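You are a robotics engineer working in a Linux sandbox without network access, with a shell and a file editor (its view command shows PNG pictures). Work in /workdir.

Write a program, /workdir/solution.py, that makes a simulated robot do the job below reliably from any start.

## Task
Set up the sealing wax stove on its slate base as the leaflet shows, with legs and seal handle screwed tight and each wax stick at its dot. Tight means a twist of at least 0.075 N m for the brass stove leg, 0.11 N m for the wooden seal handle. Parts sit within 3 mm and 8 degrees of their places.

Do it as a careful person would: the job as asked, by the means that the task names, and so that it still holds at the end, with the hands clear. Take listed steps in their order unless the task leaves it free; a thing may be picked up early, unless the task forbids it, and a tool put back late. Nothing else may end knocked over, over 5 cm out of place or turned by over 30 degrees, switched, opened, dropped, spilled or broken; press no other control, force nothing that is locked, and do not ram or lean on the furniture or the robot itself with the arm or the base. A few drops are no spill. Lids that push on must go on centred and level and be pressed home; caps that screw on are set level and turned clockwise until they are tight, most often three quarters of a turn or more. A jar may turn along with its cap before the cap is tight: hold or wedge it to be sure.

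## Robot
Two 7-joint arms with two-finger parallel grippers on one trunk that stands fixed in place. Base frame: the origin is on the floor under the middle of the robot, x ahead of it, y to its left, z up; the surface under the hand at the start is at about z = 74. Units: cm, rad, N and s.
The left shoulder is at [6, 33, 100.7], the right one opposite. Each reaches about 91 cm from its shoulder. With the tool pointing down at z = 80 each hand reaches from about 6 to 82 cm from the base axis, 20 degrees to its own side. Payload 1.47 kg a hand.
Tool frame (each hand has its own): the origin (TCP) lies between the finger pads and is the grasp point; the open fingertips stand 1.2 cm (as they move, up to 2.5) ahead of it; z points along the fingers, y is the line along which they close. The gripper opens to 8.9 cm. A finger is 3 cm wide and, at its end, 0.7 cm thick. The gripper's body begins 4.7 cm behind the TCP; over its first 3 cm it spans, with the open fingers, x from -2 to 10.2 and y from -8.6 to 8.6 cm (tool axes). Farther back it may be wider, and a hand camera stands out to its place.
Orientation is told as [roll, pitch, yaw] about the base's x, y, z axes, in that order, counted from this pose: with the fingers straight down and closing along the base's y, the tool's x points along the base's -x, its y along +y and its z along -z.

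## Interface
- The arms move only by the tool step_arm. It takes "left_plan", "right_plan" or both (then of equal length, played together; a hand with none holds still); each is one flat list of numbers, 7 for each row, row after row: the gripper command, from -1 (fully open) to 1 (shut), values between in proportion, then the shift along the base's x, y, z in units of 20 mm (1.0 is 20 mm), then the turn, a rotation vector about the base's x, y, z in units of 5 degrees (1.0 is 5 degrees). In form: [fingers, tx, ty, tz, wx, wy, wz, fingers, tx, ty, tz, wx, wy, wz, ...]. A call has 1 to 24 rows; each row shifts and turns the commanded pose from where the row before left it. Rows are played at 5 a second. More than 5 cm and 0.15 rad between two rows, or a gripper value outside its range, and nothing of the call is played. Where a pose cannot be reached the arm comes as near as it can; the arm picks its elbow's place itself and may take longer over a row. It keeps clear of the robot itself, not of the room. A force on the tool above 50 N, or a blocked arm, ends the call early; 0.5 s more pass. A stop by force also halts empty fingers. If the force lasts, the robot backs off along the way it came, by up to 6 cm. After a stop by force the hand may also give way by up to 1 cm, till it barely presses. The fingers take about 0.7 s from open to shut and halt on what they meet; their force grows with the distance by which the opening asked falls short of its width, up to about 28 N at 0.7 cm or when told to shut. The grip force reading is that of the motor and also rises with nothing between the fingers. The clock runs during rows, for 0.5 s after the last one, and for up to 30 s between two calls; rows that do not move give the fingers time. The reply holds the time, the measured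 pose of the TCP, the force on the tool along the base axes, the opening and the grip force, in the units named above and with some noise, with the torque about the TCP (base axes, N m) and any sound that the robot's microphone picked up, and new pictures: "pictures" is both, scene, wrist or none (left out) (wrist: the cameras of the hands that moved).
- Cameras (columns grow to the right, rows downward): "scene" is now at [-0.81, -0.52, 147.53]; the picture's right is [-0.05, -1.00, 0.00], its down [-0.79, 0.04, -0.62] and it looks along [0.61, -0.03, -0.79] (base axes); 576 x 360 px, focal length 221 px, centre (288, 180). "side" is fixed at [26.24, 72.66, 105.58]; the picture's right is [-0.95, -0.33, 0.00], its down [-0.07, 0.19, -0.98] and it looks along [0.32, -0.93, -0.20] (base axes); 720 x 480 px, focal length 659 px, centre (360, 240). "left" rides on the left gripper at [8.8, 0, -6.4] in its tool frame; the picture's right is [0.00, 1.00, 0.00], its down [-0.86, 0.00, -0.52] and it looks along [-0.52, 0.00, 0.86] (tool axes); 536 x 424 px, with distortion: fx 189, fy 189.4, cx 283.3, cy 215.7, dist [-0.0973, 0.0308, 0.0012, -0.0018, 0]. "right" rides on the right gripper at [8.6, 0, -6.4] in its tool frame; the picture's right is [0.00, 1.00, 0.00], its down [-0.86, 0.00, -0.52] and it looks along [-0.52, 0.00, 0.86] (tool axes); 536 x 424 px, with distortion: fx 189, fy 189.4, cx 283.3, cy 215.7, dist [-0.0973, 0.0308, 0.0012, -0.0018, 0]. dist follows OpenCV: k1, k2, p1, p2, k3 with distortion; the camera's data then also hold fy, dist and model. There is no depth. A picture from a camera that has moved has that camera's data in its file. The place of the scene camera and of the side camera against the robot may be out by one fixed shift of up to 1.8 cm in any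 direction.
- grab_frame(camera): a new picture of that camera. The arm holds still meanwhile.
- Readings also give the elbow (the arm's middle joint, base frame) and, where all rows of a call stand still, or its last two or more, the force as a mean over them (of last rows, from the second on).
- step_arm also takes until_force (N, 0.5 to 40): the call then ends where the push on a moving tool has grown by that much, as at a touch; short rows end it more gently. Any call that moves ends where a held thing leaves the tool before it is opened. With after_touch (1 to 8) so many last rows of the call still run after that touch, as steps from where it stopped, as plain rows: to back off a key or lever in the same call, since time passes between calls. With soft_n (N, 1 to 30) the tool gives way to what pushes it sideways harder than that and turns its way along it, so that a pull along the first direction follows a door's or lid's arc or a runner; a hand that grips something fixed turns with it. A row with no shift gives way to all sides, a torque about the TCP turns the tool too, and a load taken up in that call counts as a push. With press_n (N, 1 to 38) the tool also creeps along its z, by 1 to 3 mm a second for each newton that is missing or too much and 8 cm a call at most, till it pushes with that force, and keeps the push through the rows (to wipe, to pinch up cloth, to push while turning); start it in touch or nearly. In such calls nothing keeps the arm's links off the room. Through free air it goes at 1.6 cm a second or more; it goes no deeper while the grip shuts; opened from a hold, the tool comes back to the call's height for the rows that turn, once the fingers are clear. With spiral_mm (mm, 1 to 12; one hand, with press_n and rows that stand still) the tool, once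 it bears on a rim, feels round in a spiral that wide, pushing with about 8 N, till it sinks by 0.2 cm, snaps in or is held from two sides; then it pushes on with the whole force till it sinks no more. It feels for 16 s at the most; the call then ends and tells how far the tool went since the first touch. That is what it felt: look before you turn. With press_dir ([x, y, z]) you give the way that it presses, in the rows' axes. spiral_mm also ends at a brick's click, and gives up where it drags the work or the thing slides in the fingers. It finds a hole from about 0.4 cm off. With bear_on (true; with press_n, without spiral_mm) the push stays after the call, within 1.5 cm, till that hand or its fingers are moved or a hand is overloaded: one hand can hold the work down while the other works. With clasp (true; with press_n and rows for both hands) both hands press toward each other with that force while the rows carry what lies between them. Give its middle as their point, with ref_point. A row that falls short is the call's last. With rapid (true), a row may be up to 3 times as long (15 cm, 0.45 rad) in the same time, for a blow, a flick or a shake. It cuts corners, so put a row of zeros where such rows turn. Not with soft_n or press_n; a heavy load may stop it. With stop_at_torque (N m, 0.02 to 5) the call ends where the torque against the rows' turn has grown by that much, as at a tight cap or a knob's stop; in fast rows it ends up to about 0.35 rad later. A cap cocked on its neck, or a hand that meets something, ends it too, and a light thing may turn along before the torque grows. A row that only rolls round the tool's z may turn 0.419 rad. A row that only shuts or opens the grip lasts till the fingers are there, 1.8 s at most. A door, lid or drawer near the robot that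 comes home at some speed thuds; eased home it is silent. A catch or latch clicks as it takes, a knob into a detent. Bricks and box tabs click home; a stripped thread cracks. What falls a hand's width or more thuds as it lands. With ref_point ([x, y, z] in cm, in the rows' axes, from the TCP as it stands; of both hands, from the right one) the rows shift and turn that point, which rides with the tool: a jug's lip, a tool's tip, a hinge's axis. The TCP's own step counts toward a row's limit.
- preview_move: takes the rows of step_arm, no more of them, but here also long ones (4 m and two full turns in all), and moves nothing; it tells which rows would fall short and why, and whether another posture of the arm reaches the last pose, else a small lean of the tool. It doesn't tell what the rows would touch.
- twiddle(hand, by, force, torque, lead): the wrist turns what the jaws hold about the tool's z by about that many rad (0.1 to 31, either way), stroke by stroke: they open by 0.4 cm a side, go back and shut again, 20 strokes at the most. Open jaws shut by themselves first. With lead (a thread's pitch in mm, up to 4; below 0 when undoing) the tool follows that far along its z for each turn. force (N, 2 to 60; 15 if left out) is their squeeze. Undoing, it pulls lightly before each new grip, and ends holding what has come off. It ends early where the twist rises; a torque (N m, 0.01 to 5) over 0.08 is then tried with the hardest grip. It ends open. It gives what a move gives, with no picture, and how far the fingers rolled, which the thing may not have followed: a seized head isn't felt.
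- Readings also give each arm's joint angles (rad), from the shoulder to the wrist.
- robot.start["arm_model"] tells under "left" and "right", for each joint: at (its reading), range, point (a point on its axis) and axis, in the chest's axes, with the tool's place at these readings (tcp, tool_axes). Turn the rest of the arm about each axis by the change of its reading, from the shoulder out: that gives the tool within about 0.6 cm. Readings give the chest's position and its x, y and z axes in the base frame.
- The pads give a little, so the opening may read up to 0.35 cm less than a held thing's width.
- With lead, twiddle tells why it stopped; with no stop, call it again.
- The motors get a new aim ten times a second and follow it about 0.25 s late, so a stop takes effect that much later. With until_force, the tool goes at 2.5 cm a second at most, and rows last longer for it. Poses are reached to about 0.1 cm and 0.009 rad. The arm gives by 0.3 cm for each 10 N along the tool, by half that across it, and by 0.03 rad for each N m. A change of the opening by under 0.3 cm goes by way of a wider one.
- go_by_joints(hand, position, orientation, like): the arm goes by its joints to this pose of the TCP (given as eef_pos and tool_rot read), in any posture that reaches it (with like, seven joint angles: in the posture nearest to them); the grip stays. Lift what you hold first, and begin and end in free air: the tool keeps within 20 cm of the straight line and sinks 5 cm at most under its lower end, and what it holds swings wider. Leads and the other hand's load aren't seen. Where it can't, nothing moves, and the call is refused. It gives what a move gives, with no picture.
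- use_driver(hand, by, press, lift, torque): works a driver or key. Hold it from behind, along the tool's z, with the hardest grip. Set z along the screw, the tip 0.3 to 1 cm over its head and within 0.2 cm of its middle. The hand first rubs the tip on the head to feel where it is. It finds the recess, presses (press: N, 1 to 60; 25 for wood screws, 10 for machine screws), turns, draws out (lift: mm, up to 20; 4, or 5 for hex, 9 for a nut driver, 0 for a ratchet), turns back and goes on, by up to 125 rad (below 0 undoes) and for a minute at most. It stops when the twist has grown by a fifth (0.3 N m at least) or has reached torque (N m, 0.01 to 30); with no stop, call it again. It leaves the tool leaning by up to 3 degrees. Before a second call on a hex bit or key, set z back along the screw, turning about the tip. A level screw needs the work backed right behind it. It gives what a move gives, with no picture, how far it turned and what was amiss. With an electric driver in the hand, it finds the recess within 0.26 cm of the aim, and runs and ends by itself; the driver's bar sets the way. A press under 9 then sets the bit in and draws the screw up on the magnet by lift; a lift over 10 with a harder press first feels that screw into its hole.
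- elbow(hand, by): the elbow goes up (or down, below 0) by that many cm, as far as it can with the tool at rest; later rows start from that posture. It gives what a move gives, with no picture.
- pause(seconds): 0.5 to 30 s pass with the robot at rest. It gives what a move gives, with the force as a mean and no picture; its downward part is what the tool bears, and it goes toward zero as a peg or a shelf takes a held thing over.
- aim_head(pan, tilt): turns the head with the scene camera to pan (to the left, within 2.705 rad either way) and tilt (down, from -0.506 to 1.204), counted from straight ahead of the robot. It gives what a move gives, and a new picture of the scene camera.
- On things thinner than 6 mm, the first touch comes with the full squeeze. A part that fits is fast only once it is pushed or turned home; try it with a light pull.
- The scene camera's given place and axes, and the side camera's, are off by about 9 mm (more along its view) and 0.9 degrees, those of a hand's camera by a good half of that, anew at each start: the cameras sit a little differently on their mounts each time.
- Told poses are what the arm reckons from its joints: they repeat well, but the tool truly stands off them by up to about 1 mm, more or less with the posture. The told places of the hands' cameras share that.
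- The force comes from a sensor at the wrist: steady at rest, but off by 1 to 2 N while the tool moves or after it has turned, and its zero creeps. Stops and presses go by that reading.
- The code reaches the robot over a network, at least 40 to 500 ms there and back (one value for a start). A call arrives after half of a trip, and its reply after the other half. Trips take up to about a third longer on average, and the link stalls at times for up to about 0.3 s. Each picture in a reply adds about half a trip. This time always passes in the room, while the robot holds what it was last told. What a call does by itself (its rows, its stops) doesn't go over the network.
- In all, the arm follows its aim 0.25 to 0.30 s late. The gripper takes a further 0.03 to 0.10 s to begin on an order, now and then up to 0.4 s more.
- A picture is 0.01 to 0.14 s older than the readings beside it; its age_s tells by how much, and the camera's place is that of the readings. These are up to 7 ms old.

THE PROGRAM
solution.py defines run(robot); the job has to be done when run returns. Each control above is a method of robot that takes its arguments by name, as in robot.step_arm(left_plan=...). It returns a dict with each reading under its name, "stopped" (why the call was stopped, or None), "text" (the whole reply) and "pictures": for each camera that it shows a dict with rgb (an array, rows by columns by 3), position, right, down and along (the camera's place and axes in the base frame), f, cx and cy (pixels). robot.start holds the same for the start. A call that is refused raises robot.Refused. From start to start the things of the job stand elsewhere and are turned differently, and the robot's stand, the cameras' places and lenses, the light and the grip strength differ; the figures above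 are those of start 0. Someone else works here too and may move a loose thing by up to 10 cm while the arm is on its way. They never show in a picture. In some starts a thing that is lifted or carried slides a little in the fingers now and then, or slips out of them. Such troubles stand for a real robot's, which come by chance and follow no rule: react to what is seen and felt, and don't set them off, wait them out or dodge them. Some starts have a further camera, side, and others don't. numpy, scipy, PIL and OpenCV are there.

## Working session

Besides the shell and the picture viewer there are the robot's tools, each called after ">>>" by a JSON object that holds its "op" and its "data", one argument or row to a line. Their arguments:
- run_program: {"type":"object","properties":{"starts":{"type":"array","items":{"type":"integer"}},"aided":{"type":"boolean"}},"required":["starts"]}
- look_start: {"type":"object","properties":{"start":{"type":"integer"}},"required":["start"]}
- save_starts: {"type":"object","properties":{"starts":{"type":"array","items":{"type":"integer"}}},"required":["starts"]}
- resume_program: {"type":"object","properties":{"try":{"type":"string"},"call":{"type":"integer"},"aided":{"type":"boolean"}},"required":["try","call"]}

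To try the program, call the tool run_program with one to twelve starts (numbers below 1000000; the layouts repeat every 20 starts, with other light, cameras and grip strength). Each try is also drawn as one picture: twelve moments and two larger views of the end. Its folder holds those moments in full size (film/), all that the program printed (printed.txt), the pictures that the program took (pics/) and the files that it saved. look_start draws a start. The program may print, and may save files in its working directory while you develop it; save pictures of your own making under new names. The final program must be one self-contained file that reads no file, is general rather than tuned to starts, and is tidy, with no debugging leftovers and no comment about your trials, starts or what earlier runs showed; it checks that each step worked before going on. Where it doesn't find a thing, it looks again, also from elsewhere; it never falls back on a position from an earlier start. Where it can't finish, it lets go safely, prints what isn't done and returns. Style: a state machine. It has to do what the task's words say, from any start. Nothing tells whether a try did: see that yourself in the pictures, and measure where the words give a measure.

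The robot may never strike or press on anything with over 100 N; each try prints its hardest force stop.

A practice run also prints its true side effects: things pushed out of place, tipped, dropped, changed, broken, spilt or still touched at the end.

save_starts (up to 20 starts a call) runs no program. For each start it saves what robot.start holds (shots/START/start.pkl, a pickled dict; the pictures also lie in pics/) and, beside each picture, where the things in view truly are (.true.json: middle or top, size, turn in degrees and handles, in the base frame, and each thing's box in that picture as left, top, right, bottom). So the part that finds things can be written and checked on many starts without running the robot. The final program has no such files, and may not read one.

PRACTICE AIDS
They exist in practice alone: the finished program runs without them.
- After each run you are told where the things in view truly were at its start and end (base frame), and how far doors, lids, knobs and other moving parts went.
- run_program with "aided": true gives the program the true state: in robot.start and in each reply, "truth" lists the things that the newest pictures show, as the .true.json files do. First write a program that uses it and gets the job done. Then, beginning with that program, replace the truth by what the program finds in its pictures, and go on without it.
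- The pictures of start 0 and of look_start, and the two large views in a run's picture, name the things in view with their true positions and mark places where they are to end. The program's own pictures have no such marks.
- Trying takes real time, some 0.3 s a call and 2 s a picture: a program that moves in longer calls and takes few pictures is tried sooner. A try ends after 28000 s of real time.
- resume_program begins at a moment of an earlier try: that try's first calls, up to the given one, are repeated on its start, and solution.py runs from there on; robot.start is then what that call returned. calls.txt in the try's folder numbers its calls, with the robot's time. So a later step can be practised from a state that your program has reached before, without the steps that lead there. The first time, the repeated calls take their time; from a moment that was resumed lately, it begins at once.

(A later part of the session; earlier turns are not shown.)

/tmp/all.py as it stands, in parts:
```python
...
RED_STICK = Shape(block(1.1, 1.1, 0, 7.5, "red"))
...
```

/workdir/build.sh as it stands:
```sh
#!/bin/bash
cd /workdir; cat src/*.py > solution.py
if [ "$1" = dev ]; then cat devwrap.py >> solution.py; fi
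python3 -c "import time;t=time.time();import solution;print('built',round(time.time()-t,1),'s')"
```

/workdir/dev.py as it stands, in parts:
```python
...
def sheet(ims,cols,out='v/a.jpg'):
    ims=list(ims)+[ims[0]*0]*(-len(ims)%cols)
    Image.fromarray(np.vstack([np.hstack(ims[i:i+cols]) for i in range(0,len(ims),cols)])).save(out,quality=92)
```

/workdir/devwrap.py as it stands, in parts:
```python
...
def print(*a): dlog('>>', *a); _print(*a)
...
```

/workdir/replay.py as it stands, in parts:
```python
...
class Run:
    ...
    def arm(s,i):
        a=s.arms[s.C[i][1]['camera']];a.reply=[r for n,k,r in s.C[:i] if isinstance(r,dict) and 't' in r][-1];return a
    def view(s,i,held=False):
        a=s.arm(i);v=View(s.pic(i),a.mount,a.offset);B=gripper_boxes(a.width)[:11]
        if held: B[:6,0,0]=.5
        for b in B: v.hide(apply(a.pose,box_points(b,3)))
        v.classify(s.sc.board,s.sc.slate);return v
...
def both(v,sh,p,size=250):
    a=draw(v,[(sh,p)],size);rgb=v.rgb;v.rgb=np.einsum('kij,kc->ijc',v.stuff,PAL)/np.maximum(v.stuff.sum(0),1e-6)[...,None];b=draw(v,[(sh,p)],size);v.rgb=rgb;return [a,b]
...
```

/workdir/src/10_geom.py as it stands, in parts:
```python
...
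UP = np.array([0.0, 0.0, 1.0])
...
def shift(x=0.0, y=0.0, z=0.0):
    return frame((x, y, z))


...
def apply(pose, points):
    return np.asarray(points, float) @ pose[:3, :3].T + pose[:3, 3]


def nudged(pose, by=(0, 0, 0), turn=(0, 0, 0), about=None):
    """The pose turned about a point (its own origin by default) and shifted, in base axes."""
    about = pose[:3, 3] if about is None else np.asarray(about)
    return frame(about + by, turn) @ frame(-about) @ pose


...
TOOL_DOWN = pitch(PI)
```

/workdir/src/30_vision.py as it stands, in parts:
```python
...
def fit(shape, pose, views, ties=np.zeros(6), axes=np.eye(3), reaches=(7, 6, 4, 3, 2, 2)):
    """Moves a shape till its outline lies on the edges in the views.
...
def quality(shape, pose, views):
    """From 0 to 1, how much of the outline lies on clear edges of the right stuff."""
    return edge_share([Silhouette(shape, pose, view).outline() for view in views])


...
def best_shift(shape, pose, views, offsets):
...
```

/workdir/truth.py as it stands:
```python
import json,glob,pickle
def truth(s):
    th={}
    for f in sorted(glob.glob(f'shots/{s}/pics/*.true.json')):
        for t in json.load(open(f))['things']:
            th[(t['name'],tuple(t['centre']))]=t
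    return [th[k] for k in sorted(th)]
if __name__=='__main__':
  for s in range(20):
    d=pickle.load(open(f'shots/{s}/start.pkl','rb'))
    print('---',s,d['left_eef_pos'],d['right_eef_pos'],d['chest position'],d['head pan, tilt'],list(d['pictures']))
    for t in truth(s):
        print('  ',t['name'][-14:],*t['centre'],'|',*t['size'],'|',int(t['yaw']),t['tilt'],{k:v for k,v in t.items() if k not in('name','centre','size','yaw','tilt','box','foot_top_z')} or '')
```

```bash
cd /workdir && ./build.sh dev && cat mock.py | head -150 && cat lg.sh && nproc
```

```text
built 0.5 s
"""Kinematic mock robot with flat renderer: smoke test. usage: mock.py layout [slip-at-pick-n ...]"""
import sys,os
os.environ['OMP_NUM_THREADS']=os.environ['OPENBLAS_NUM_THREADS']='1'
import dev
from dev import *
from truth import truth
cv2.setNumThreads(1)
COL={k:np.array(v[1 if k in('brass','red','green') else 0]) for k,v in PALETTE.items()}
COL['brass']=np.array((170,120,40))
def tiles(size,z,n=8):
    g=grid(np.linspace(-.5,.5,n+1)*size[0],np.linspace(-.5,.5,2*n+1)*size[1],[z])[:,:,0]
    return np.stack([g[:-1,:-1],g[1:,:-1],g[1:,1:],g[:-1,1:]],2).reshape(-1,4,3)
class Mock:
    class Refused(Exception): pass
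    def __init__(s,n,slips=()):
        s.start=st=pickle.load(open(f'shots/{n}/start.pkl','rb'));s.r={k:v for k,v in st.items() if k!='pictures'};s.t=0;s.slips=slips;s.picks=0
        s.rng=np.random.default_rng(n+100*len(slips))
        s.ch={h:Chain(st,h) for h in('left','right')};s.T={h:Arm(s,h).pose for h in s.ch};s.w={h:8.86 for h in s.ch}
        s.cam={h:inv(s.T[h])@camera_pose(st['pictures'][h]) for h in s.ch};s.held={h:None for h in s.ch}
        tr=truth(n);b=[t for t in tr if 'board' in t['name']][0]['centre']
        s.sc=sc=Scene(shift(b[0],b[1],75.1));sc.parts=leaflet_steps(['red','green']);sc.marks=slate_marks(['red','green'])
        for p in sc.parts:
            key={'seal':'brass seal'}.get(p.kind.name,p.kind.name);t=[t for t in tr if key in t['name']][0];tr.remove(t);p.name=t['name']
            sh=p.kind.shape;mid=(sh.corners.max(0)+sh.corners.min(0))/2
            p.pose=frame(t['centre'])@yaw(t['yaw']*DEG)@pitch(85*DEG*(t['tilt']>60))@frame(-mid);p.lost=False
            p.pose=(sc.rested(p.kind,p.pose) or [p.pose])[-1];p.turn=0
    def reply(s,stopped=None,text='',**k):
        for h,T in s.T.items():
            s.r[h+'_eef_pos']=T[:3,3].tolist();s.r[h+'_tool_rot']=Rotation.from_matrix((T@TOOL_DOWN)[:3,:3]).as_euler('xyz').tolist();s.r[h+'_gripper_width']=s.w[h]
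            q=s.ch[h].posture(T)
            if q is not None: s.r[h+'_joint angles']=q.tolist()
        tr=[dict(name=p.name,centre=apply(p.pose,(p.kind.shape.corners.max(0)+p.kind.shape.corners.min(0))/2),tilt=round(tilt(p.pose)/DEG),yaw=np.arctan2(p.pose[1,0],p.pose[0,0])/DEG) for p in s.sc.parts]
        return {**s.r,'t':s.t,'stopped':stopped,'text':text+(stopped or ''),'pictures':{},'truth':tr,**k}
    def render(s,pic):
        v=View(pic);im=np.zeros((pic['rgb'].shape[0]*2,pic['rgb'].shape[1]*2,3),np.uint8);im[:]=(165,160,142);sc=s.sc
        def paint(quads,cols):
            ok=(((quads-v.eye)@v.pose[:3,2])>1).all(1);px=np.clip((v.project(quads)*2+.5)*16,-1e5,1e5).round().astype(np.int32)
            for q,c,o in zip(px,cols,ok):
                if o: cv2.fillConvexPoly(im,q,tuple(int(x) for x in c),shift=4)
        paint(apply(sc.board,tiles(BOARD_SIZE,0,14)),itertools.repeat(BOARD_COLOUR))
        for z in(-2,-1.5,-1,-.5,0): paint(apply(sc.slate,tiles(SLATE_SIZE,z)),itertools.repeat(SLATE_COLOUR if z==0 else(60,57,55)))
        Q,C=[],[]
        for sh,P in [(sc.marks,sc.slate)]+[(p.kind.shape,p.pose) for p in sc.parts]:
            f=((apply(inv(P),v.eye)-sh.centres)*sh.normals).sum(1)>0;Q+=list(apply(P,sh.faces[f]));C+=[COL[STUFFS[i]] for i in sh.stuff[f]]
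        Q=np.array(Q);Q[...,2]=np.maximum(Q[...,2],sc.ground(Q));o=np.argsort(-norm(Q.mean(1)-v.eye,axis=1));paint(Q[o],np.array(C)[o])
        return {**pic,'rgb':cv2.GaussianBlur(cv2.resize(im,None,fx=.5,fy=.5,interpolation=cv2.INTER_AREA),(0,0),.7)}
    def grab_frame(s,camera):
        P=s.T[camera]@s.cam[camera]
        return s.reply(pictures={camera:s.render({**s.start['pictures'][camera],'position':P[:3,3],'right':P[:3,0],'down':P[:3,1],'along':P[:3,2]})})
    def aim_head(s,pan,tilt): return s.reply(pictures={'scene':s.render(s.start['pictures']['scene'])})
    def pause(s,seconds): s.t+=seconds;return s.reply()
    def hit(s,h,T):
        sc=s.sc;p=s.held[h] and s.held[h][0];B=gripper_boxes(s.w[h]);o='left' if h=='right' else 'right'
        cl=sc.obstacles(p);g=clearance(T,B,cl);c=apply(T,box_corners(B))
        if g<-.03: dev.dlog('MOCK HIT things',h,round(g,2),T[:3,3])
        if (c[:,2]<sc.ground(c)-.03).any(): dev.dlog('MOCK HIT ground',h)
        if clearance(T,B,apply(s.T[o],np.concatenate([box_points(b,5) for b in gripper_boxes(s.w[o])])))<1: dev.dlog('MOCK HIT other hand')
        if s.ch[h].slack(T)<0: dev.dlog('MOCK out of reach',h,round(s.ch[h].slack(T),1))
        elif abs(s.ch[h].twist(T))>3.0 and s.t>10: dev.dlog('MOCK twist limit',h)
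    def go_by_joints(s,hand,position,orientation,like):
        for q in np.linspace(s.r[hand+'_joint angles'],like,8)[1:]: s.hit(hand,s.ch[hand].forward(q)[0])
        s.t+=1+abs(np.subtract(s.r[hand+'_joint angles'],like)).max()/.65
        s.T[hand]=frame(position,Rotation.from_euler('xyz',orientation).as_rotvec())@TOOL_DOWN;return s.reply()
    def between(s,h):
        for p in s.sc.parts:
            c=apply(inv(s.T[h])@p.pose,p.kind.shape.cloud);c=c[(abs(c[:,0])<1.5)&(abs(c[:,1])<s.w[h]/2+.1)&(c[:,2]<fingertip(p.kind.grips[0].width))&(c[:,2]>-1.5)]
            if len(c): return p,c[:,1].min(),c[:,1].max()
    def drop(s,p,tumble):
        sc=s.sc;m=p.middle+np.r_[s.rng.normal(size=2)*2*tumble,0]
        P=yaw(s.rng.random()*6.3)@p.kind.rests[-1] if tumble and p.kind is not TEA_LIGHT_KIND else p.pose
        for _ in range(99):
            P=standing_on(np.r_[m[:2],sc.ground(m[None])],p.kind.shape,P);p.pose=(sc.rested(p.kind,P) or [P])[-1]
            if not tumble or cKDTree(sc.things(p)).query(apply(p.pose,p.kind.shape.cloud))[0].min()>.3: break
            m=m+np.r_[s.rng.normal(size=2),0]
    def step_arm(s,left_plan=None,right_plan=None,until_force=None,**k):
        h='left' if left_plan else 'right';rows=np.reshape(left_plan or right_plan,(-1,7));assert len(rows)<=24;s.t+=.8
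        if (norm(rows[:,1:4],axis=1)>2.5).any() or (norm(rows[:,4:],axis=1)*5*DEG>.15).any(): raise s.Refused('row too long')
        for i,r in enumerate(rows):
            s.t+=.2;w=4.43*(1-r[0])
            if s.held[h] and w>s.w[h]:
                p=s.held[h][0];s.held[h]=None;seat=s.sc.slate@p.seat
                if norm(p.pose[:3,3]-seat[:3,3])>.7: s.drop(p,0)
                else: p.pose=nudged(p.pose,seat[:3,3]+UP*p.kind.proud*(p.kind.torque>0)-p.pose[:3,3],swing(p.pose[:3,2],UP))
            if not s.held[h]:
                b=s.between(h) if w<s.w[h] else None
                if b and b[2]-b[1]>w:
                    b[0].pose=nudged(b[0].pose,-s.T[h][:3,1]*(b[1]+b[2])/2);s.held[h]=(b[0],inv(s.T[h])@b[0].pose);w=b[2]-b[1];s.picks+=1;s.since=0
                s.w[h]=w
            T=nudged(s.T[h],r[1:4]*2,r[4:]*5*DEG)
            if s.held[h]:
                p,g=s.held[h];P=T@g;seat=s.sc.slate@p.seat;d=P[:3,3]-seat[:3,3];c=apply(P,p.kind.shape.corners)
                gap=(c[:,2]-s.sc.ground(c)).min() if norm(d[:2])>1.5 else d[2]-(p.kind.proud*(p.kind.torque>0) if norm(d[:2])<.3 else p.kind.entry)
                if gap<0 and r[3]<0:
                    s.T[h]=nudged(T,-UP*gap);p.pose=s.T[h]@g
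                    if not until_force: dev.dlog('MOCK rammed')
                    return s.reply('touch, as was asked')
                p.pose=P;s.since+=1
                if s.picks in s.slips and s.since==12:
                    s.held[h]=None;s.w[h]=0;s.drop(p,1);return s.reply('the held thing left the tool')
            s.T[h]=T
            if i%2 or i==len(rows)-1: s.hit(h,T)
        return s.reply()
    def twiddle(s,hand,by,force,torque=0,lead=0):
        s.w[hand]+=.3;b=s.between(hand);s.held[hand]=None;s.t+=70
        if not b: s.w[hand]=0;return s.reply('the jaws are shut, and hold nothing','fingers rolled: 0.0\n',**{'fingers rolled':0.})
        p=b[0];d=min(by,18-p.turn);p.turn+=d;p.pose=s.sc.slate@p.seat@shift(z=p.kind.proud*(1-p.turn/18));s.w[hand]=b[2]-b[1]+.8;s.T[hand]=nudged(s.T[hand],-UP*d*lead/63)
        return s.reply('the twist at the wrist rose to the torque asked for' if d<by else None,f'fingers rolled: {d}\n',**{'fingers rolled':d})
if __name__=='__main__':
    n=int(sys.argv[1]);m=Mock(n,[int(a) for a in sys.argv[2:]]);t=time.time()
    exec(open('devwrap.py').read(),dev.__dict__);os.makedirs(f'/tmp/mock{n}',exist_ok=True);os.chdir(f'/tmp/mock{n}')
    dev._print=lambda *a:None;dev.run(m)
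    bad=[p.kind.name for p in m.sc.parts if norm((p.pose-m.sc.slate@p.seat)[:3,3])>.25]
    import collections
    L=collections.Counter(l[:900] if 'Trace' in l else l.split('[')[0][:110] for l in dev._LOG if l.startswith(('>>','MOCK')))
    print(sys.argv[1:],f'sim {m.t:.0f}s real {time.time()-t:.0f}s bad',bad,*[f'\n    {c}x {l}' for l,c in list(L.items())[:12] if 'is set up' not in l])
#!/bin/bash
# lg.sh run pattern before after
grep -B$3 -A$4 -E "$2" runs/$1/log.txt | sed -e 's/ true tilt / \//; s/step_arm //; s/the [a-z]* tool went since the first touch/went/; s/stopped in row [0-9]* ([a-z]* hand): //; s/  */ /g; s/ slate \[.*//; s/ cpu=[0-9]*//' | cut -c1-170
2
```

>>> {"op": "run_program", "data": {
  "starts": [1,3,5,6,10,11],
  "aided": true
}}

```text
start 1: the program ran to its end; ended at 984 s after 334 calls; force stops 0; side effects: none; picture: runs/011_start1/film.png
truly, at the start (base frame, cm): unlit tea light middle [37.8, 2.0, 75.8], turned 168.0 degrees; copper trivet middle [38.2, 18.4, 74.6], turned -27.0 degrees; melting spoon middle [54.9, -45.6, 75.3], turned 101.0 degrees; square brass seal middle [26.0, -37.2, 75.3], turned 33.0 degrees; red wax stick middle [48.2, -35.0, 78.8], turned -90.0 degrees; green wax stick middle [48.2, -42.0, 78.8], turned -90.0 degrees; brass stove leg middle [50.7, 0.5, 78.0], turned -90.0 degrees; brass stove leg middle [50.7, 5.5, 78.0], turned -90.0 degrees; brass stove leg middle [50.7, 10.5, 78.0], turned -90.0 degrees; wooden seal handle middle [39.2, -46.8, 78.4], turned -144.0 degrees; slate stove base middle [47.7, -17.0, 79.4], turned -90.0 degrees; wax stove board middle [42.2, -17.0, 75.3], turned -90.0 degrees; wax stove leaflet middle [69.2, -17.0, 87.3], turned -90.0 degrees
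truly, at the end (base frame, cm): unlit tea light middle [47.7, -14.2, 77.3], turned 161.0 degrees; copper trivet middle [47.7, -15.0, 82.7], turned -90.0 degrees; melting spoon middle [47.7, -10.2, 83.1], turned -91.0 degrees; square brass seal middle [47.6, -22.8, 77.6], turned 1.0 degrees; red wax stick middle [50.6, -28.2, 79.4], turned -94.0 degrees; green wax stick middle [44.5, -28.2, 79.4], turned -92.0 degrees; brass stove leg middle [50.6, -12.5, 80.0], turned -98.0 degrees; brass stove leg middle [47.6, -17.6, 80.0], turned -104.0 degrees; brass stove leg middle [44.7, -12.5, 80.0], turned -117.0 degrees; wooden seal handle middle [47.6, -22.8, 81.5], turned -113.0 degrees
The red wax stick did not go in.
Setback: the green wax stick did not come up with the fingers.
The stove is set up.

start 3: the program ran to its end; ended at 826 s after 325 calls; force stops 0; side effects: none; picture: runs/011_start3/film.png
truly, at the start (base frame, cm): unlit tea light middle [32.0, 11.7, 74.7], turned 160.0 degrees; copper trivet middle [39.7, 23.0, 75.7], turned -63.0 degrees; melting spoon middle [36.4, -13.7, 75.2], turned 161.0 degrees; square brass seal middle [45.3, -26.4, 76.4], turned 156.0 degrees; red wax stick middle [53.2, -25.0, 78.8], turned -90.0 degrees; green wax stick middle [53.2, -32.0, 78.8], turned -90.0 degrees; brass stove leg middle [55.7, 10.5, 78.0], turned -90.0 degrees; brass stove leg middle [55.7, 15.5, 78.0], turned -90.0 degrees; brass stove leg middle [55.7, 20.5, 78.0], turned -90.0 degrees; wooden seal handle middle [47.2, -31.1, 78.4], turned -102.0 degrees; wax stove board middle [47.2, -7.0, 75.3], turned -90.0 degrees; slate stove base middle [52.7, -7.0, 79.4], turned -90.0 degrees; wax stove leaflet middle [74.2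, -7.0, 87.3], turned -90.0 degrees
truly, at the end (base frame, cm): unlit tea light middle [52.7, -4.2, 77.3], turned 145.0 degrees; copper trivet middle [52.7, -5.1, 82.7], turned -90.0 degrees; melting spoon middle [52.7, -0.3, 83.1], turned -90.0 degrees; square brass seal middle [52.7, -12.8, 77.6], turned -179.0 degrees; red wax stick middle [55.7, -18.1, 79.4], turned -89.0 degrees; green wax stick middle [49.7, -18.2, 79.4], turned -91.0 degrees; brass stove leg middle [55.6, -2.5, 80.0], turned -100.0 degrees; brass stove leg middle [49.7, -2.5, 80.0], turned -103.0 degrees; brass stove leg middle [52.7, -7.6, 80.0], turned -113.0 degrees; wooden seal handle middle [52.7, -12.8, 81.5], turned -81.0 degrees
Setback: the left arm cannot reach [ 37.  15. 101.].
The stove is set up.

start 5: the program ran to its end; ended at 819 s after 292 calls; force stops 0; side effects: none; picture: runs/011_start5/film.png
truly, at the start (base frame, cm): unlit tea light middle [42.4, -6.1, 74.7], turned -81.0 degrees; copper trivet middle [68.4, 29.7, 74.6], turned 89.0 degrees; melting spoon middle [45.1, 3.2, 75.4], turned -56.0 degrees; square brass seal middle [47.0, -27.0, 76.4], turned -61.0 degrees; red wax stick middle [63.2, -25.0, 78.8], turned -90.0 degrees; green wax stick middle [63.2, -32.0, 78.8], turned -90.0 degrees; brass stove leg middle [65.7, 10.5, 78.0], turned -90.0 degrees; brass stove leg middle [65.7, 15.5, 78.0], turned -90.0 degrees; brass stove leg middle [65.7, 20.5, 78.0], turned -90.0 degrees; wooden seal handle middle [40.5, -31.6, 77.3], turned 22.0 degrees; wax stove board middle [57.2, -7.0, 75.3], turned -90.0 degrees; slate stove base middle [62.7, -7.0, 79.4], turned -90.0 degrees; wax stove leaflet middle [84.2, -7.0, 87.3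], turned -90.0 degrees
truly, at the end (base frame, cm): unlit tea light middle [62.7, -4.2, 77.3], turned -96.0 degrees; copper trivet middle [63.4, -3.7, 82.7], turned 30.0 degrees; melting spoon middle [62.7, -0.4, 83.1], turned -90.0 degrees; square brass seal middle [62.6, -12.8, 77.6], turned -88.0 degrees; red wax stick middle [65.7, -18.2, 79.4], turned -88.0 degrees; green wax stick middle [59.7, -18.2, 79.4], turned -91.0 degrees; brass stove leg middle [65.6, -2.5, 80.0], turned -104.0 degrees; brass stove leg middle [62.6, -7.6, 80.0], turned -105.0 degrees; brass stove leg middle [59.7, -2.5, 80.0], turned -105.0 degrees; wooden seal handle middle [62.6, -12.8, 81.5], turned 45.0 degrees
The stove is set up.

start 6: the program ran to its end; ended at 785 s after 310 calls; force stops 0; side effects: none; picture: runs/011_start6/film.png
truly, at the start (base frame, cm): unlit tea light middle [45.4, 24.7, 75.5], turned 42.0 degrees; copper trivet middle [60.3, 29.6, 74.6], turned 27.0 degrees; melting spoon middle [32.6, -8.2, 75.1], turned -124.0 degrees; square brass seal middle [47.5, -30.3, 76.4], turned -22.0 degrees; red wax stick middle [53.2, -25.0, 78.8], turned -90.0 degrees; green wax stick middle [53.2, -32.0, 78.8], turned -90.0 degrees; brass stove leg middle [55.7, 10.5, 78.0], turned -90.0 degrees; brass stove leg middle [55.7, 15.5, 78.0], turned -90.0 degrees; brass stove leg middle [55.7, 20.5, 78.0], turned -90.0 degrees; wooden seal handle middle [42.9, -36.6, 78.4], turned -21.0 degrees; wax stove board middle [47.2, -7.0, 75.3], turned -90.0 degrees; slate stove base middle [52.7, -7.0, 79.4], turned -90.0 degrees; wax stove leaflet middle [74.2, -7.0, 87.3], turned -90.0 degrees
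truly, at the end (base frame, cm): unlit tea light middle [52.7, -4.2, 77.3], turned 2.0 degrees; copper trivet middle [53.5, -3.8, 82.7], turned 30.0 degrees; melting spoon middle [52.7, -0.4, 83.1], turned -90.0 degrees; square brass seal middle [52.7, -12.8, 77.6], turned -88.0 degrees; red wax stick middle [55.7, -18.2, 79.4], turned -90.0 degrees; green wax stick middle [49.7, -18.3, 79.4], turned -89.0 degrees; brass stove leg middle [55.6, -2.5, 80.0], turned -105.0 degrees; brass stove leg middle [49.8, -2.5, 80.0], turned -103.0 degrees; brass stove leg middle [52.7, -7.6, 80.0], turned -115.0 degrees; wooden seal handle middle [52.7, -12.8, 81.5], turned 11.0 degrees
The trivet has moved.
The stove is set up.

start 10: the program ran to its end; ended at 906 s after 331 calls; force stops 0; side effects: none; picture: runs/011_start10/film.png
truly, at the start (base frame, cm): unlit tea light middle [38.3, 8.6, 75.4], turned -178.0 degrees; copper trivet middle [46.7, 8.3, 75.7], turned -123.0 degrees; melting spoon middle [47.8, -29.5, 75.7], turned -99.0 degrees; square brass seal middle [46.5, -38.7, 76.4], turned -130.0 degrees; red wax stick middle [58.2, -35.0, 78.8], turned -90.0 degrees; green wax stick middle [58.2, -42.0, 78.8], turned -90.0 degrees; brass stove leg middle [60.7, 0.5, 78.0], turned -90.0 degrees; brass stove leg middle [60.7, 5.5, 78.0], turned -90.0 degrees; brass stove leg middle [60.7, 10.5, 78.0], turned -90.0 degrees; wooden seal handle middle [49.6, -46.8, 78.4], turned 125.0 degrees; wax stove board middle [52.2, -17.0, 75.3], turned -90.0 degrees; slate stove base middle [57.7, -17.0, 79.4], turned -90.0 degrees
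truly, at the end (base frame, cm): unlit tea light middle [57.7, -14.2, 77.3], turned -179.0 degrees; copper trivet middle [57.7, -15.1, 82.7], turned -90.0 degrees; melting spoon middle [57.8, -10.2, 83.1], turned -90.0 degrees; square brass seal middle [57.7, -22.8, 77.6], turned -89.0 degrees; red wax stick middle [60.7, -28.2, 79.4], turned -89.0 degrees; green wax stick middle [54.7, -28.1, 79.4], turned -90.0 degrees; brass stove leg middle [60.7, -12.5, 80.0], turned -102.0 degrees; brass stove leg middle [54.8, -12.5, 80.0], turned -98.0 degrees; brass stove leg middle [57.7, -17.6, 80.0], turned -102.0 degrees; wooden seal handle middle [57.7, -22.8, 81.5], turned 161.0 degrees
The stove is set up.

start 11: the program ran to its end; ended at 847 s after 340 calls; force stops 0; side effects: none; picture: runs/011_start11/film.png
truly, at the start (base frame, cm): unlit tea light middle [41.8, -2.0, 74.7], turned -46.0 degrees; copper trivet middle [68.8, 18.3, 74.6], turned -163.0 degrees; melting spoon middle [49.8, -14.9, 75.7], turned -16.0 degrees; square brass seal middle [43.2, -39.4, 75.7], turned -3.0 degrees; red wax stick middle [63.2, -35.0, 78.8], turned -90.0 degrees; green wax stick middle [63.2, -42.0, 78.8], turned -90.0 degrees; brass stove leg middle [65.7, 0.5, 78.0], turned -90.0 degrees; brass stove leg middle [65.7, 5.5, 78.0], turned -90.0 degrees; brass stove leg middle [65.7, 10.5, 78.0], turned -90.0 degrees; wooden seal handle middle [48.4, -45.2, 78.4], turned -121.0 degrees; wax stove board middle [57.2, -17.0, 75.3], turned -90.0 degrees; slate stove base middle [62.7, -17.0, 79.4], turned -90.0 degrees
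truly, at the end (base frame, cm): unlit tea light middle [62.6, -14.2, 77.3], turned 14.0 degrees; copper trivet middle [61.9, -13.8, 82.7], turned 151.0 degrees; melting spoon middle [62.6, -10.4, 83.1], turned -90.0 degrees; square brass seal middle [62.7, -22.8, 77.6], turned 92.0 degrees; red wax stick middle [65.7, -28.2, 79.4], turned -91.0 degrees; green wax stick middle [59.7, -28.2, 79.4], turned -92.0 degrees; brass stove leg middle [65.6, -12.5, 80.0], turned -105.0 degrees; brass stove leg middle [62.6, -17.6, 80.0], turned -100.0 degrees; brass stove leg middle [59.7, -12.5, 80.0], turned -105.0 degrees; wooden seal handle middle [62.7, -22.8, 81.5], turned -89.0 degrees
The stove is set up.
```

```bash
cd /workdir && ./lg.sh 011_start1 "locate red" 0 70 | head -90; echo ------; ./lg.sh 011_start3 "cannot reach" 14 14
```

```text
[240] t=756 locate red wax stick
 search red wax stick True [0.73 0.84] at [ 48.13 -35.09 78.85] tilt 0.0 err [-0.07 -0.09 0.05] /0 dyaw -3.7
[246] t=767 pick red wax stick
 plan right cost 0.01 tcp [ 0. -0. 6.94] lean 0 slant 0 open 2.5 twist -1.6>-1.5 0.0s
 track red wax stick True [0.74 0.83 0.73] at [ 48.12 -35.08 78.84] tilt 0.0 err [-0.08 -0.08 0.04] /0 dyaw -4.3
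[256] t=784 seat red wax stick
 hold: vs plan [-0.01 -0.07 0.02] [-0. -0. -2.82] at [ 50.56 -28.16 82.32] tilt 0.1 err [-0.04 -0.16 1.12] /1 dyaw 2.7
 #261 went: [0.02, -0.03, 0.0]
 #263 went: [0.01, -0.16, -0.05]
 sunk False [] [ 0.06 -0.22 0.99] F [0.8 4.5 2.9]
>> The red wax stick did not go in.
[265] t=830 seat red wax stick
 SIDE VIEW True
 hold: vs plan [ 0.28 -0.07 0.91] [-0.01 -0.15 -2.99] at [ 50.61 -28.41 81.03] tilt 0.8 err [-0.09 -0.01 0.13] /1 dyaw 2.8
 #276 went: [0.02, -0.02, 0.0]
 #278 went: [0.22, 0.39, -1.41] / it sank and bears again, or is held from two sides
 sunk True [5] [0.2 0.26 0.08] F [ 0.7 -0.5 0.9]
[280] t=885 locate red wax stick
 seated red wax stick True [0.74 0.84] off seat [-0.03 -0.01 -0.02] at [ 50.46 -28.3 79.43] tilt 0.0 err [-0.14 -0.1 0.03] /0 dyaw 3.3
[286] t=896 locate green wax stick
 search green wax stick True [0.82 0.78] at [ 48.1 -42.09 78.85] tilt 0.0 err [-0.1 -0.09 0.05] /0 dyaw -11.6
[290] t=904 pick green wax stick
 plan right cost 0.04 tcp [-0. -0. 6.94] lean 0 slant 0 open 2.5 twist -0.0>0.1 0.0s
 track green wax stick True [0.81 0.77 0.78] at [ 48.11 -42.07 78.84] tilt 0.0 err [-0.09 -0.07 0.04] /0 dyaw -9.3
>> Setback: the green wax stick did not come up with the fingers.
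[300] t=922 recover green wax stick
[300] t=922 locate green wax stick
 search green wax stick True [0.71 0.82] at [ 48.12 -42.11 78.85] tilt 0.0 err [-0.08 -0.11 0.05] /0 dyaw -2.4
[306] t=933 pick green wax stick
 plan right cost 0.03 tcp [-0. -0. 6.94] lean 0 slant 0 open 2.5 twist -0.1>0.1 0.0s
 track green wax stick True [0.71 0.8 0.78] at [ 48.12 -42.11 78.84] tilt 0.0 err [-0.08 -0.11 0.04] /0 dyaw -1.6
[317] t=953 seat green wax stick
 hold: vs plan [-0.02 -0.05 -0.02] [-0. -0. -1.66] at [ 44.42 -28.21 82.27] tilt 0.1 err [-0.08 -0.11 -0.03] /0 dyaw 1.0
 sunk True [3] [-0.04 -0. 0.01] F [ 0.3 0. -0.2]
[322] t=963 locate green wax stick
 seated green wax stick True [0.91 0.77] off seat [-0.07 -0.03 -0.01] at [ 44.45 -28.22 79.44] tilt 0.0 err [-0.05 -0.02 0.04] /0 dyaw 3.3
[328] t=972 review 
 seated tea light True [0.54 0.98] off seat [ 0.01 -0.05 0.01] at [ 47.64 -14.27 77.36] tilt 0.0 err [-0.06 -0.07 0.06] /0
 seated stove leg True [0.52 0.84] off seat [-0.05 0.06 0.01] at [ 50.54 -12.49 80.01] tilt 0.0 err [-0.06 0.01 0.01] /0
 seated stove leg True [0.06 0.8 ] off seat [-0.02 0.05 0.02] at [ 47.58 -17.57 80.02] tilt 0.0 err [-0.02 0.03 0.02] /0
 seated stove leg True [0.56 0.11] off seat [-0.02 -0.03 0. ] at [ 44.68 -12.53 80. ] tilt 0.0 err [-0.02 -0.03 0. ] /0
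 seated trivet True [0.71 0.68] off seat [ 0.02 -0.01 0.1 ] at [ 48.38 -13.81 82.8 ] tilt 0.0 err [-0.06 -0.07 0.1 ] /0 dyaw -0.3
 seated melting spoon True [0.67 0.83] off seat [-0. 0.11 0.16] at [ 47.69 -10.24 83.2 ] tilt 0.0 err [-0.01 -0.04 0.1 ] /0 dyaw 0.2
 seated seal True [0.35 0.75] off seat [-0.01 0.01 0. ] at [ 47.54 -22.81 77.6 ] tilt 0.0 err [-0.06 -0.01 0. ] /0 dyaw -1.2
 seated seal handle True [0.7 0.75] off seat [-0.01 -0.01 -0.01] at [ 47.54 -22.83 81.44] tilt 0.0 err [-0.06 -0.03 -0.06] /0
 seated red wax stick True [0.81 0.88] off seat [-0.03 -0.03 -0.08] at [ 50.48 -28.28 79.37] tilt 0.0 err [-0.12 -0.08 -0.03] /0 dyaw 2.2
 seated green wax stick True [0.77 0.84] off seat [-0. -0.01 -0.04] at [ 44.51 -28.21 79.41] tilt 0.0 err [ 0.01 -0.01 0.01] /0 dyaw 1.8
[332] t=979 finish 
>> The stove is set up.
------
[133] t=433 pick trivet
 plan left cost 0.66 tcp [-0.38 0.65 2.84] lean 8 slant 8 open 5.6 twist -0.2>-0.1 0.7s
 track trivet True [0.75 0.91 0.91] at [39.77 24.52 75.72] tilt 0.0 err [-0.02 0.05 0.02] /0 dyaw -0.3
[146] t=454 seat trivet
 hold: vs plan [-0.01 0.01 -0.02] [-0. 0. 0.56] at [53.34 -3.85 84.92] tilt 0.2 err [-0. -0.01 0.02] /1 dyaw -0.4
 sunk True [3] [-0.05 -0.02 0.05] F [0.1 0.2 0.1]
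[151] t=461 locate trivet
 seated trivet True [0.49 0.85] off seat [-0.02 -0.02 0.06] at [53.38 -3.79 82.76] tilt 0.0 err [-0.05 0.04 0.06] /0 dyaw 0.1
[157] t=470 locate melting spoon
 search melting spoon True [0.95 0.93] at [ 36.34 -13.69 75.27] tilt 6.0 err [0.04 0.01 0.07] /5 dyaw 0.1
[162] t=480 pick melting spoon
 plan right cost 5.28 tcp [-4.72 0. 3.69] lean 22 slant 17 open 1.6 twist 0.7>-0.9 2.3s
 track melting spoon True [0.95 0.92 0.6 ] at [ 36.33 -13.7 75.26] tilt 6.0 err [0.03 0. 0.06] /5 dyaw 0.1
[174] t=503 seat melting spoon
>> Setback: the left arm cannot reach [ 37. 15. 101.].
[175] t=503 recover melting spoon
[175] t=503 put_down melting spoon
[182] t=516 locate melting spoon
 search melting spoon True [0.95 0.95] at [42.15 3.69 75.76] tilt 5.0 err [-0.05 -0.01 0.06] /5 dyaw 0.4
[188] t=527 pick melting spoon
 plan left cost 0.05 tcp [-5. -0. 3.11] lean 0 slant 5 open 2.4 twist 0.9>1.0 0.5s
 track melting spoon True [0.95 0.95 0.89] at [42.15 3.68 75.77] tilt 5.0 err [-0.05 -0.02 0.07] /5 dyaw 0.4
[199] t=546 seat melting spoon
 hold: vs plan [-0. -0.02 -0.04] [0. 0. 0.05] at [52.69 -0.35 85.61] tilt 0.1 err [-0.01 -0.05 0.11] /1 dyaw 0.2
 sunk True [3] [-0. -0.04 0.11] F [-0.2 0.2 1. ]
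[204] t=553 locate melting spoon
 seated melting spoon True [0.77 0.77] off seat [ 0.02 -0.04 0.11] at [52.68 -0.37 83.14] tilt 0.0 err [-0.02 -0.07 0.04] /0 dyaw 0.1
[210] t=560 locate seal
 search seal True [0.95 0.93] at [ 45.32 -26.44 76.41] tilt 0.0 err [ 0.02 -0.04 0.01] /0 dyaw -0.9
```

View /workdir/runs/011_start1/film.png

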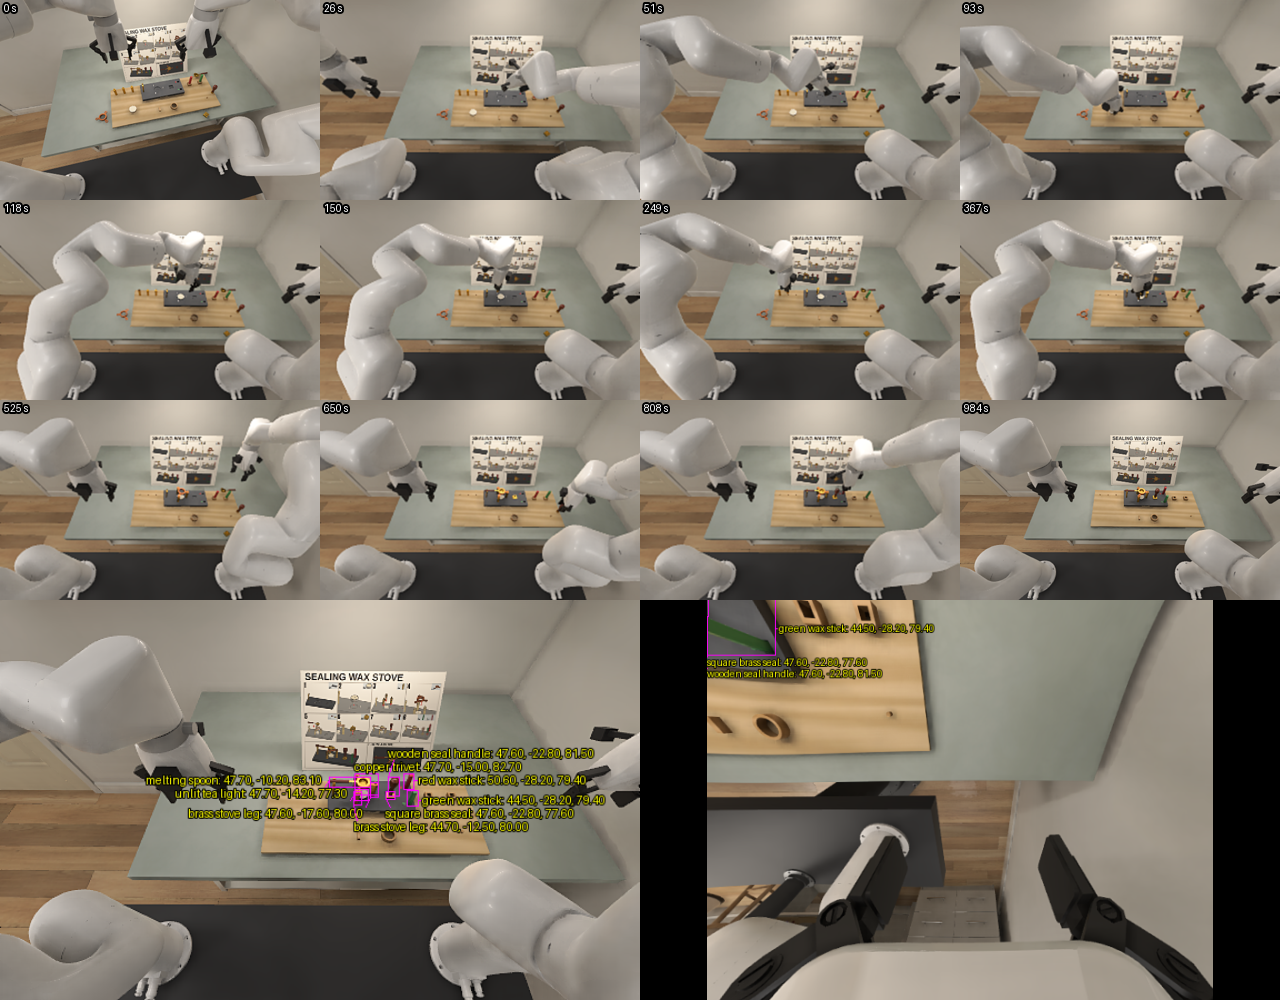

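```bash
cd /workdir && cat replay.py && cat dev.py && cat ed.py && python3 rp.py 011_start1 250 266
```

```text
"""load(run): recalibrates from the run's own pictures; view(n) gives the View of call n"""
from dev import *
import rp,os
class Run:
    def __init__(s,run):
        s.C=C=rp.calls(run);s.start=C[0][2];s.Refused=Exception;s.arms={h:Arm(s,h) for h in('right','left')}
        f=f'/tmp/cal_{run}.pkl'
        if os.path.exists(f):
            b,sl,A=pickle.load(open(f,'rb'));s.sc=Scene(b);s.sc.slate=sl
            for h in A: s.arms[h].mount,s.arms[h].offset=A[h]
        else:
            i=[i for i,c in enumerate(C) if c[0]=='aim_head'][0];s.sc=sc=Scene(find_board([View(s.pic(i))],shift(52,0,75.1),30,30*DEG)[1])
            for h,a in s.arms.items():
                if not any(c[1].get('camera')==h for c in C[:60]): continue
                vs=[s.view(i) for i,c in enumerate(C[:60]) if c[0]=='grab_frame' and c[1]['camera']==h][:5]
                b=find_board(vs,sc.board,8,6*DEG) if h=='right' else (0,sc.board);sl=find_slate(vs,b[1]@SLATE_ON_BOARD,12,42*DEG);[v.classify(b[1],sl[1]) for v in vs];s.rough=(b[0],b[1][:2,3],sl[0],sl[1][:2,3]) if h=='right' else s.rough
                a.mount,b,sl=calibrate(vs,b[1],sl[1],slate_marks([]));s.rough+=(fit_slate(sl,vs,slate_marks(['red','green']))[1],)
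                if h=='right': sc.board,sc.slate=b,sl
                a.offset=sc.slate[:3,3]-sl[:3,3]
            pickle.dump((sc.board,sc.slate,{h:(a.mount,a.offset) for h,a in s.arms.items()}),open(f,'wb'))
        s.sc.marks=slate_marks(['red','green']);s.sc.parts=leaflet_steps(['red','green'])
    def pic(s,i):
        p=list(s.C[i][2]['pictures'].values())[0];return {**p,'rgb':np.array(Image.open(p['file']).convert('RGB'))}
    def arm(s,i):
        a=s.arms[s.C[i][1]['camera']];a.reply=[r for n,k,r in s.C[:i] if isinstance(r,dict) and 't' in r][-1];return a
    def view(s,i,held=False):
        a=s.arm(i);v=View(s.pic(i),a.mount,a.offset);B=gripper_boxes(a.width)[:11]
        if held: B[:6,0,0]=.5
        for b in B: v.hide(apply(a.pose,box_points(b,3)))
        v.classify(s.sc.board,s.sc.slate);return v
PAL=np.array([v[0] for v in PALETTE.values()],np.float32);PAL[4]=(255,255,0);PAL[5]=(255,128,0);PAL[6]=(128,0,128);PAL[7]=(255,0,0)
def both(v,sh,p,size=250):
    a=draw(v,[(sh,p)],size);rgb=v.rgb;v.rgb=np.einsum('kij,kc->ijc',v.stuff,PAL)/np.maximum(v.stuff.sum(0),1e-6)[...,None];b=draw(v,[(sh,p)],size);v.rgb=rgb;return [a,b]
def grabs(R,a,b): return [i for i in range(a,b+1) if R.C[i][0]=='grab_frame']
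import glob,pickle,time,sys
from PIL import Image
src=''.join(open(f).read() for f in sorted(glob.glob('/workdir/src/*.py')))
open('/tmp/all.py','w').write(src)
exec(compile(src,'/tmp/all.py','exec'))
np.set_printoptions(precision=2,suppress=True,linewidth=200)
def mkview(pic,tool,width,board,mount=np.eye(4)):
    v=View(pic,mount)
    for b in gripper_boxes(width)[:11]: v.hide(apply(tool,box_points(b+[[-.1],[.1]],3)))
    v.classify(board,board@SLATE_ON_BOARD);return v
def things(tr): return (tr['things'] if isinstance(tr,dict) else tr) or []
def draw(view,items,size=260,half=None):
    os_=[Silhouette(s,p,view).outline() for s,p in items]
    px=view.project(apply(items[0][1],items[0][0].corners));c=(px.max(0)+px.min(0))/2;h=half or (px.max(0)-px.min(0)).max()/2+7
    k=size/(2*h);M=np.array([[k,0,size/2-k*c[0]],[0,k,size/2-k*c[1]]])
    im=cv2.warpAffine(np.clip(view.rgb,0,255).astype(np.uint8),M,(size,size),flags=cv2.INTER_CUBIC)
    for o in os_:
        for q in (o.pixels@M[:,:2].T+M[:,2]): cv2.circle(im,(int(q[0]*16),int(q[1]*16)),10,(0,60,255),-1,cv2.LINE_AA,4)
    return im[::-1,::-1]
def sheet(ims,cols,out='v/a.jpg'):
    ims=list(ims)+[ims[0]*0]*(-len(ims)%cols)
    Image.fromarray(np.vstack([np.hstack(ims[i:i+cols]) for i in range(0,len(ims),cols)])).save(out,quality=92)
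def sub(f,a,b):
    import glob
    f=glob.glob('/workdir/src/'+f+'*')[0] if not f.endswith('.py') else '/workdir/'+f
    s=open(f).read();assert s.count(a)==1,(f,a,s.count(a));open(f,'w').write(s.replace(a,b))
def fn(f,name,new):
    """replace a whole def/class by name"""
    import glob,ast
    f=glob.glob('/workdir/src/'+f+'*')[0];s=open(f).read();L=s.split('\n')
    ns=[n for n in ast.walk(ast.parse(s)) if isinstance(n,(ast.FunctionDef,ast.ClassDef)) and n.name==name]
    assert len(ns)==1,(name,len(ns));n=ns[0];a=min([n.lineno]+[d.lineno for d in n.decorator_list])
    L[a-1:n.end_lineno+(0 if new else 1)]=new.strip('\n').split('\n') if new else [];open(f,'w').write('\n'.join(L))
250 step r 1r [-0.01  0.01 -0.  ]  t773 [ 48.24 -34.98  85.89] [  0.   -0.2 -94.3] F [-0.1 -0.2  0. ] w 2.49 
251 step r 12r [-0.   -0.   -3.91] {'until_force': 4} t776 [ 48.19 -35.02  81.93] [  0.   -0.3 -94.3] F [-0.1  0.1  0.2] w 2.49 
252 step r 2r [0. 0. 0.]  t778 [ 48.24 -35.01  81.98] [  0.1  -0.1 -94.2] F [1.  0.  0.3] w 1.13 
253 step r 5r [0. 0. 2.] {'until_force': 9} t780 [ 48.22 -34.99  83.92] [  0.   -0.1 -94.3] F [ 0.2  0.1 -0.3] w 1.07 
254 step r 1r [0.   0.   2.38]  t781 [ 48.24 -35.    86.34] [  0.    0.  -94.2] F [ 0.1 -0.2 -0.2] w 1.07 
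255 step r 4r [2.53 6.89 0.64]  t783 [ 50.75 -28.08  86.96] [  0.   -0.1 -90. ] F [ 0.2  0.  -0.4] w 1.07 
256 step r 1r [ 0.   0.  -1.5]  t784 [ 50.75 -28.06  85.46] [  0.   -0.1 -90.1] F [ 0.5  0.1 -0.1] w 1.07 
257 grab_frame right
258 step r 1r [ 0.06 -0.05 -1.  ]  t786 [ 50.79 -28.17  84.43] [  0.1   0.  -93.1] F [ 0.5  0.7 -0.7] w 1.07 
259 step r 15r [ 0.    0.   -2.24] {'until_force': 3} t789 [ 50.82 -28.16  83.64] [  0.1  -0.1 -93. ] F [-0.3  0.2  0.3] w 1.07 STOP
260 step r 10r [ 0.    0.   -1.45] {'until_force': 5} t791 [ 50.83 -28.16  83.64] [  0.1  -0.1 -93. ] F [ 0.  -0.3  0. ] w 1.07 STOP
261 step r 2r [0. 0. 0.] {'press_n': 6, 'spiral_mm': 1.5} t808 [ 50.9  -28.18  83.6 ] [  0.1   0.2 -92.3] F [-0.9  0.8  5. ] w 1.07 
262 step r 1r [0.   0.   0.15]  t810 [ 50.88 -28.18  83.61] [  0.2   0.2 -92.8] F [ 0.  -0.1  3.4] w 1.07 
263 step r 2r [0. 0. 0.] {'press_n': 6, 'spiral_mm': 3.5} t827 [ 50.87 -28.35  83.58] [  0.3   0.7 -88.9] F [-1.3  4.9  7.2] w 1.07 
264 step r 1r [0.   0.   0.22]  t828 [ 50.89 -28.37  83.58] [  0.1   0.8 -89.9] F [0.8 4.5 2.9] w 1.07 
265 step r 3r [-0.04  0.2   1.69]  t830 [ 50.8  -28.56  85.06] [ -0.2  -0.6 -94.2] F [ 0.1 -0.2 -0.3] w 1.07 
266 grab_frame right
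```

```bash
cd /workdir && cat > e1.py <<'E'
from replay import *
R=Run('011_start1');v=R.view(257,True);a=R.arm(257);tool=a.pose
P=tool@inv(shift(z=6.94)@TOOL_DOWN)
ims=[]
for d in (0,.4,.8,1.2,1.6):
    g=nudged(P,-UP*d)
    s=fit(RED_STICK,g,[v],(300,20,5,3000,3000,20),tool[:3,:3])
    print(d,apply(inv(tool),s[:3,3])-apply(inv(tool),P[:3,3]),round(quality(RED_STICK,s,[v]),3),round(best_shift(RED_STICK,s,[v],np.zeros((1,1,3)))[0],3))
    if d in(0,1.2): ims+=both(v,RED_STICK,s,330)
sheet(ims,4)
E
python3 e1.py
```

```text
0 [-0.   -0.07  0.02] 0.569 0.424
0.4 [ 0.   -0.07  0.79] 0.622 0.564
0.8 [ 0.   -0.07  1.05] 0.642 0.597
1.2 [ 0.   -0.07  1.21] 0.714 0.612
1.6 [ 0.   -0.07  1.22] 0.705 0.612
```

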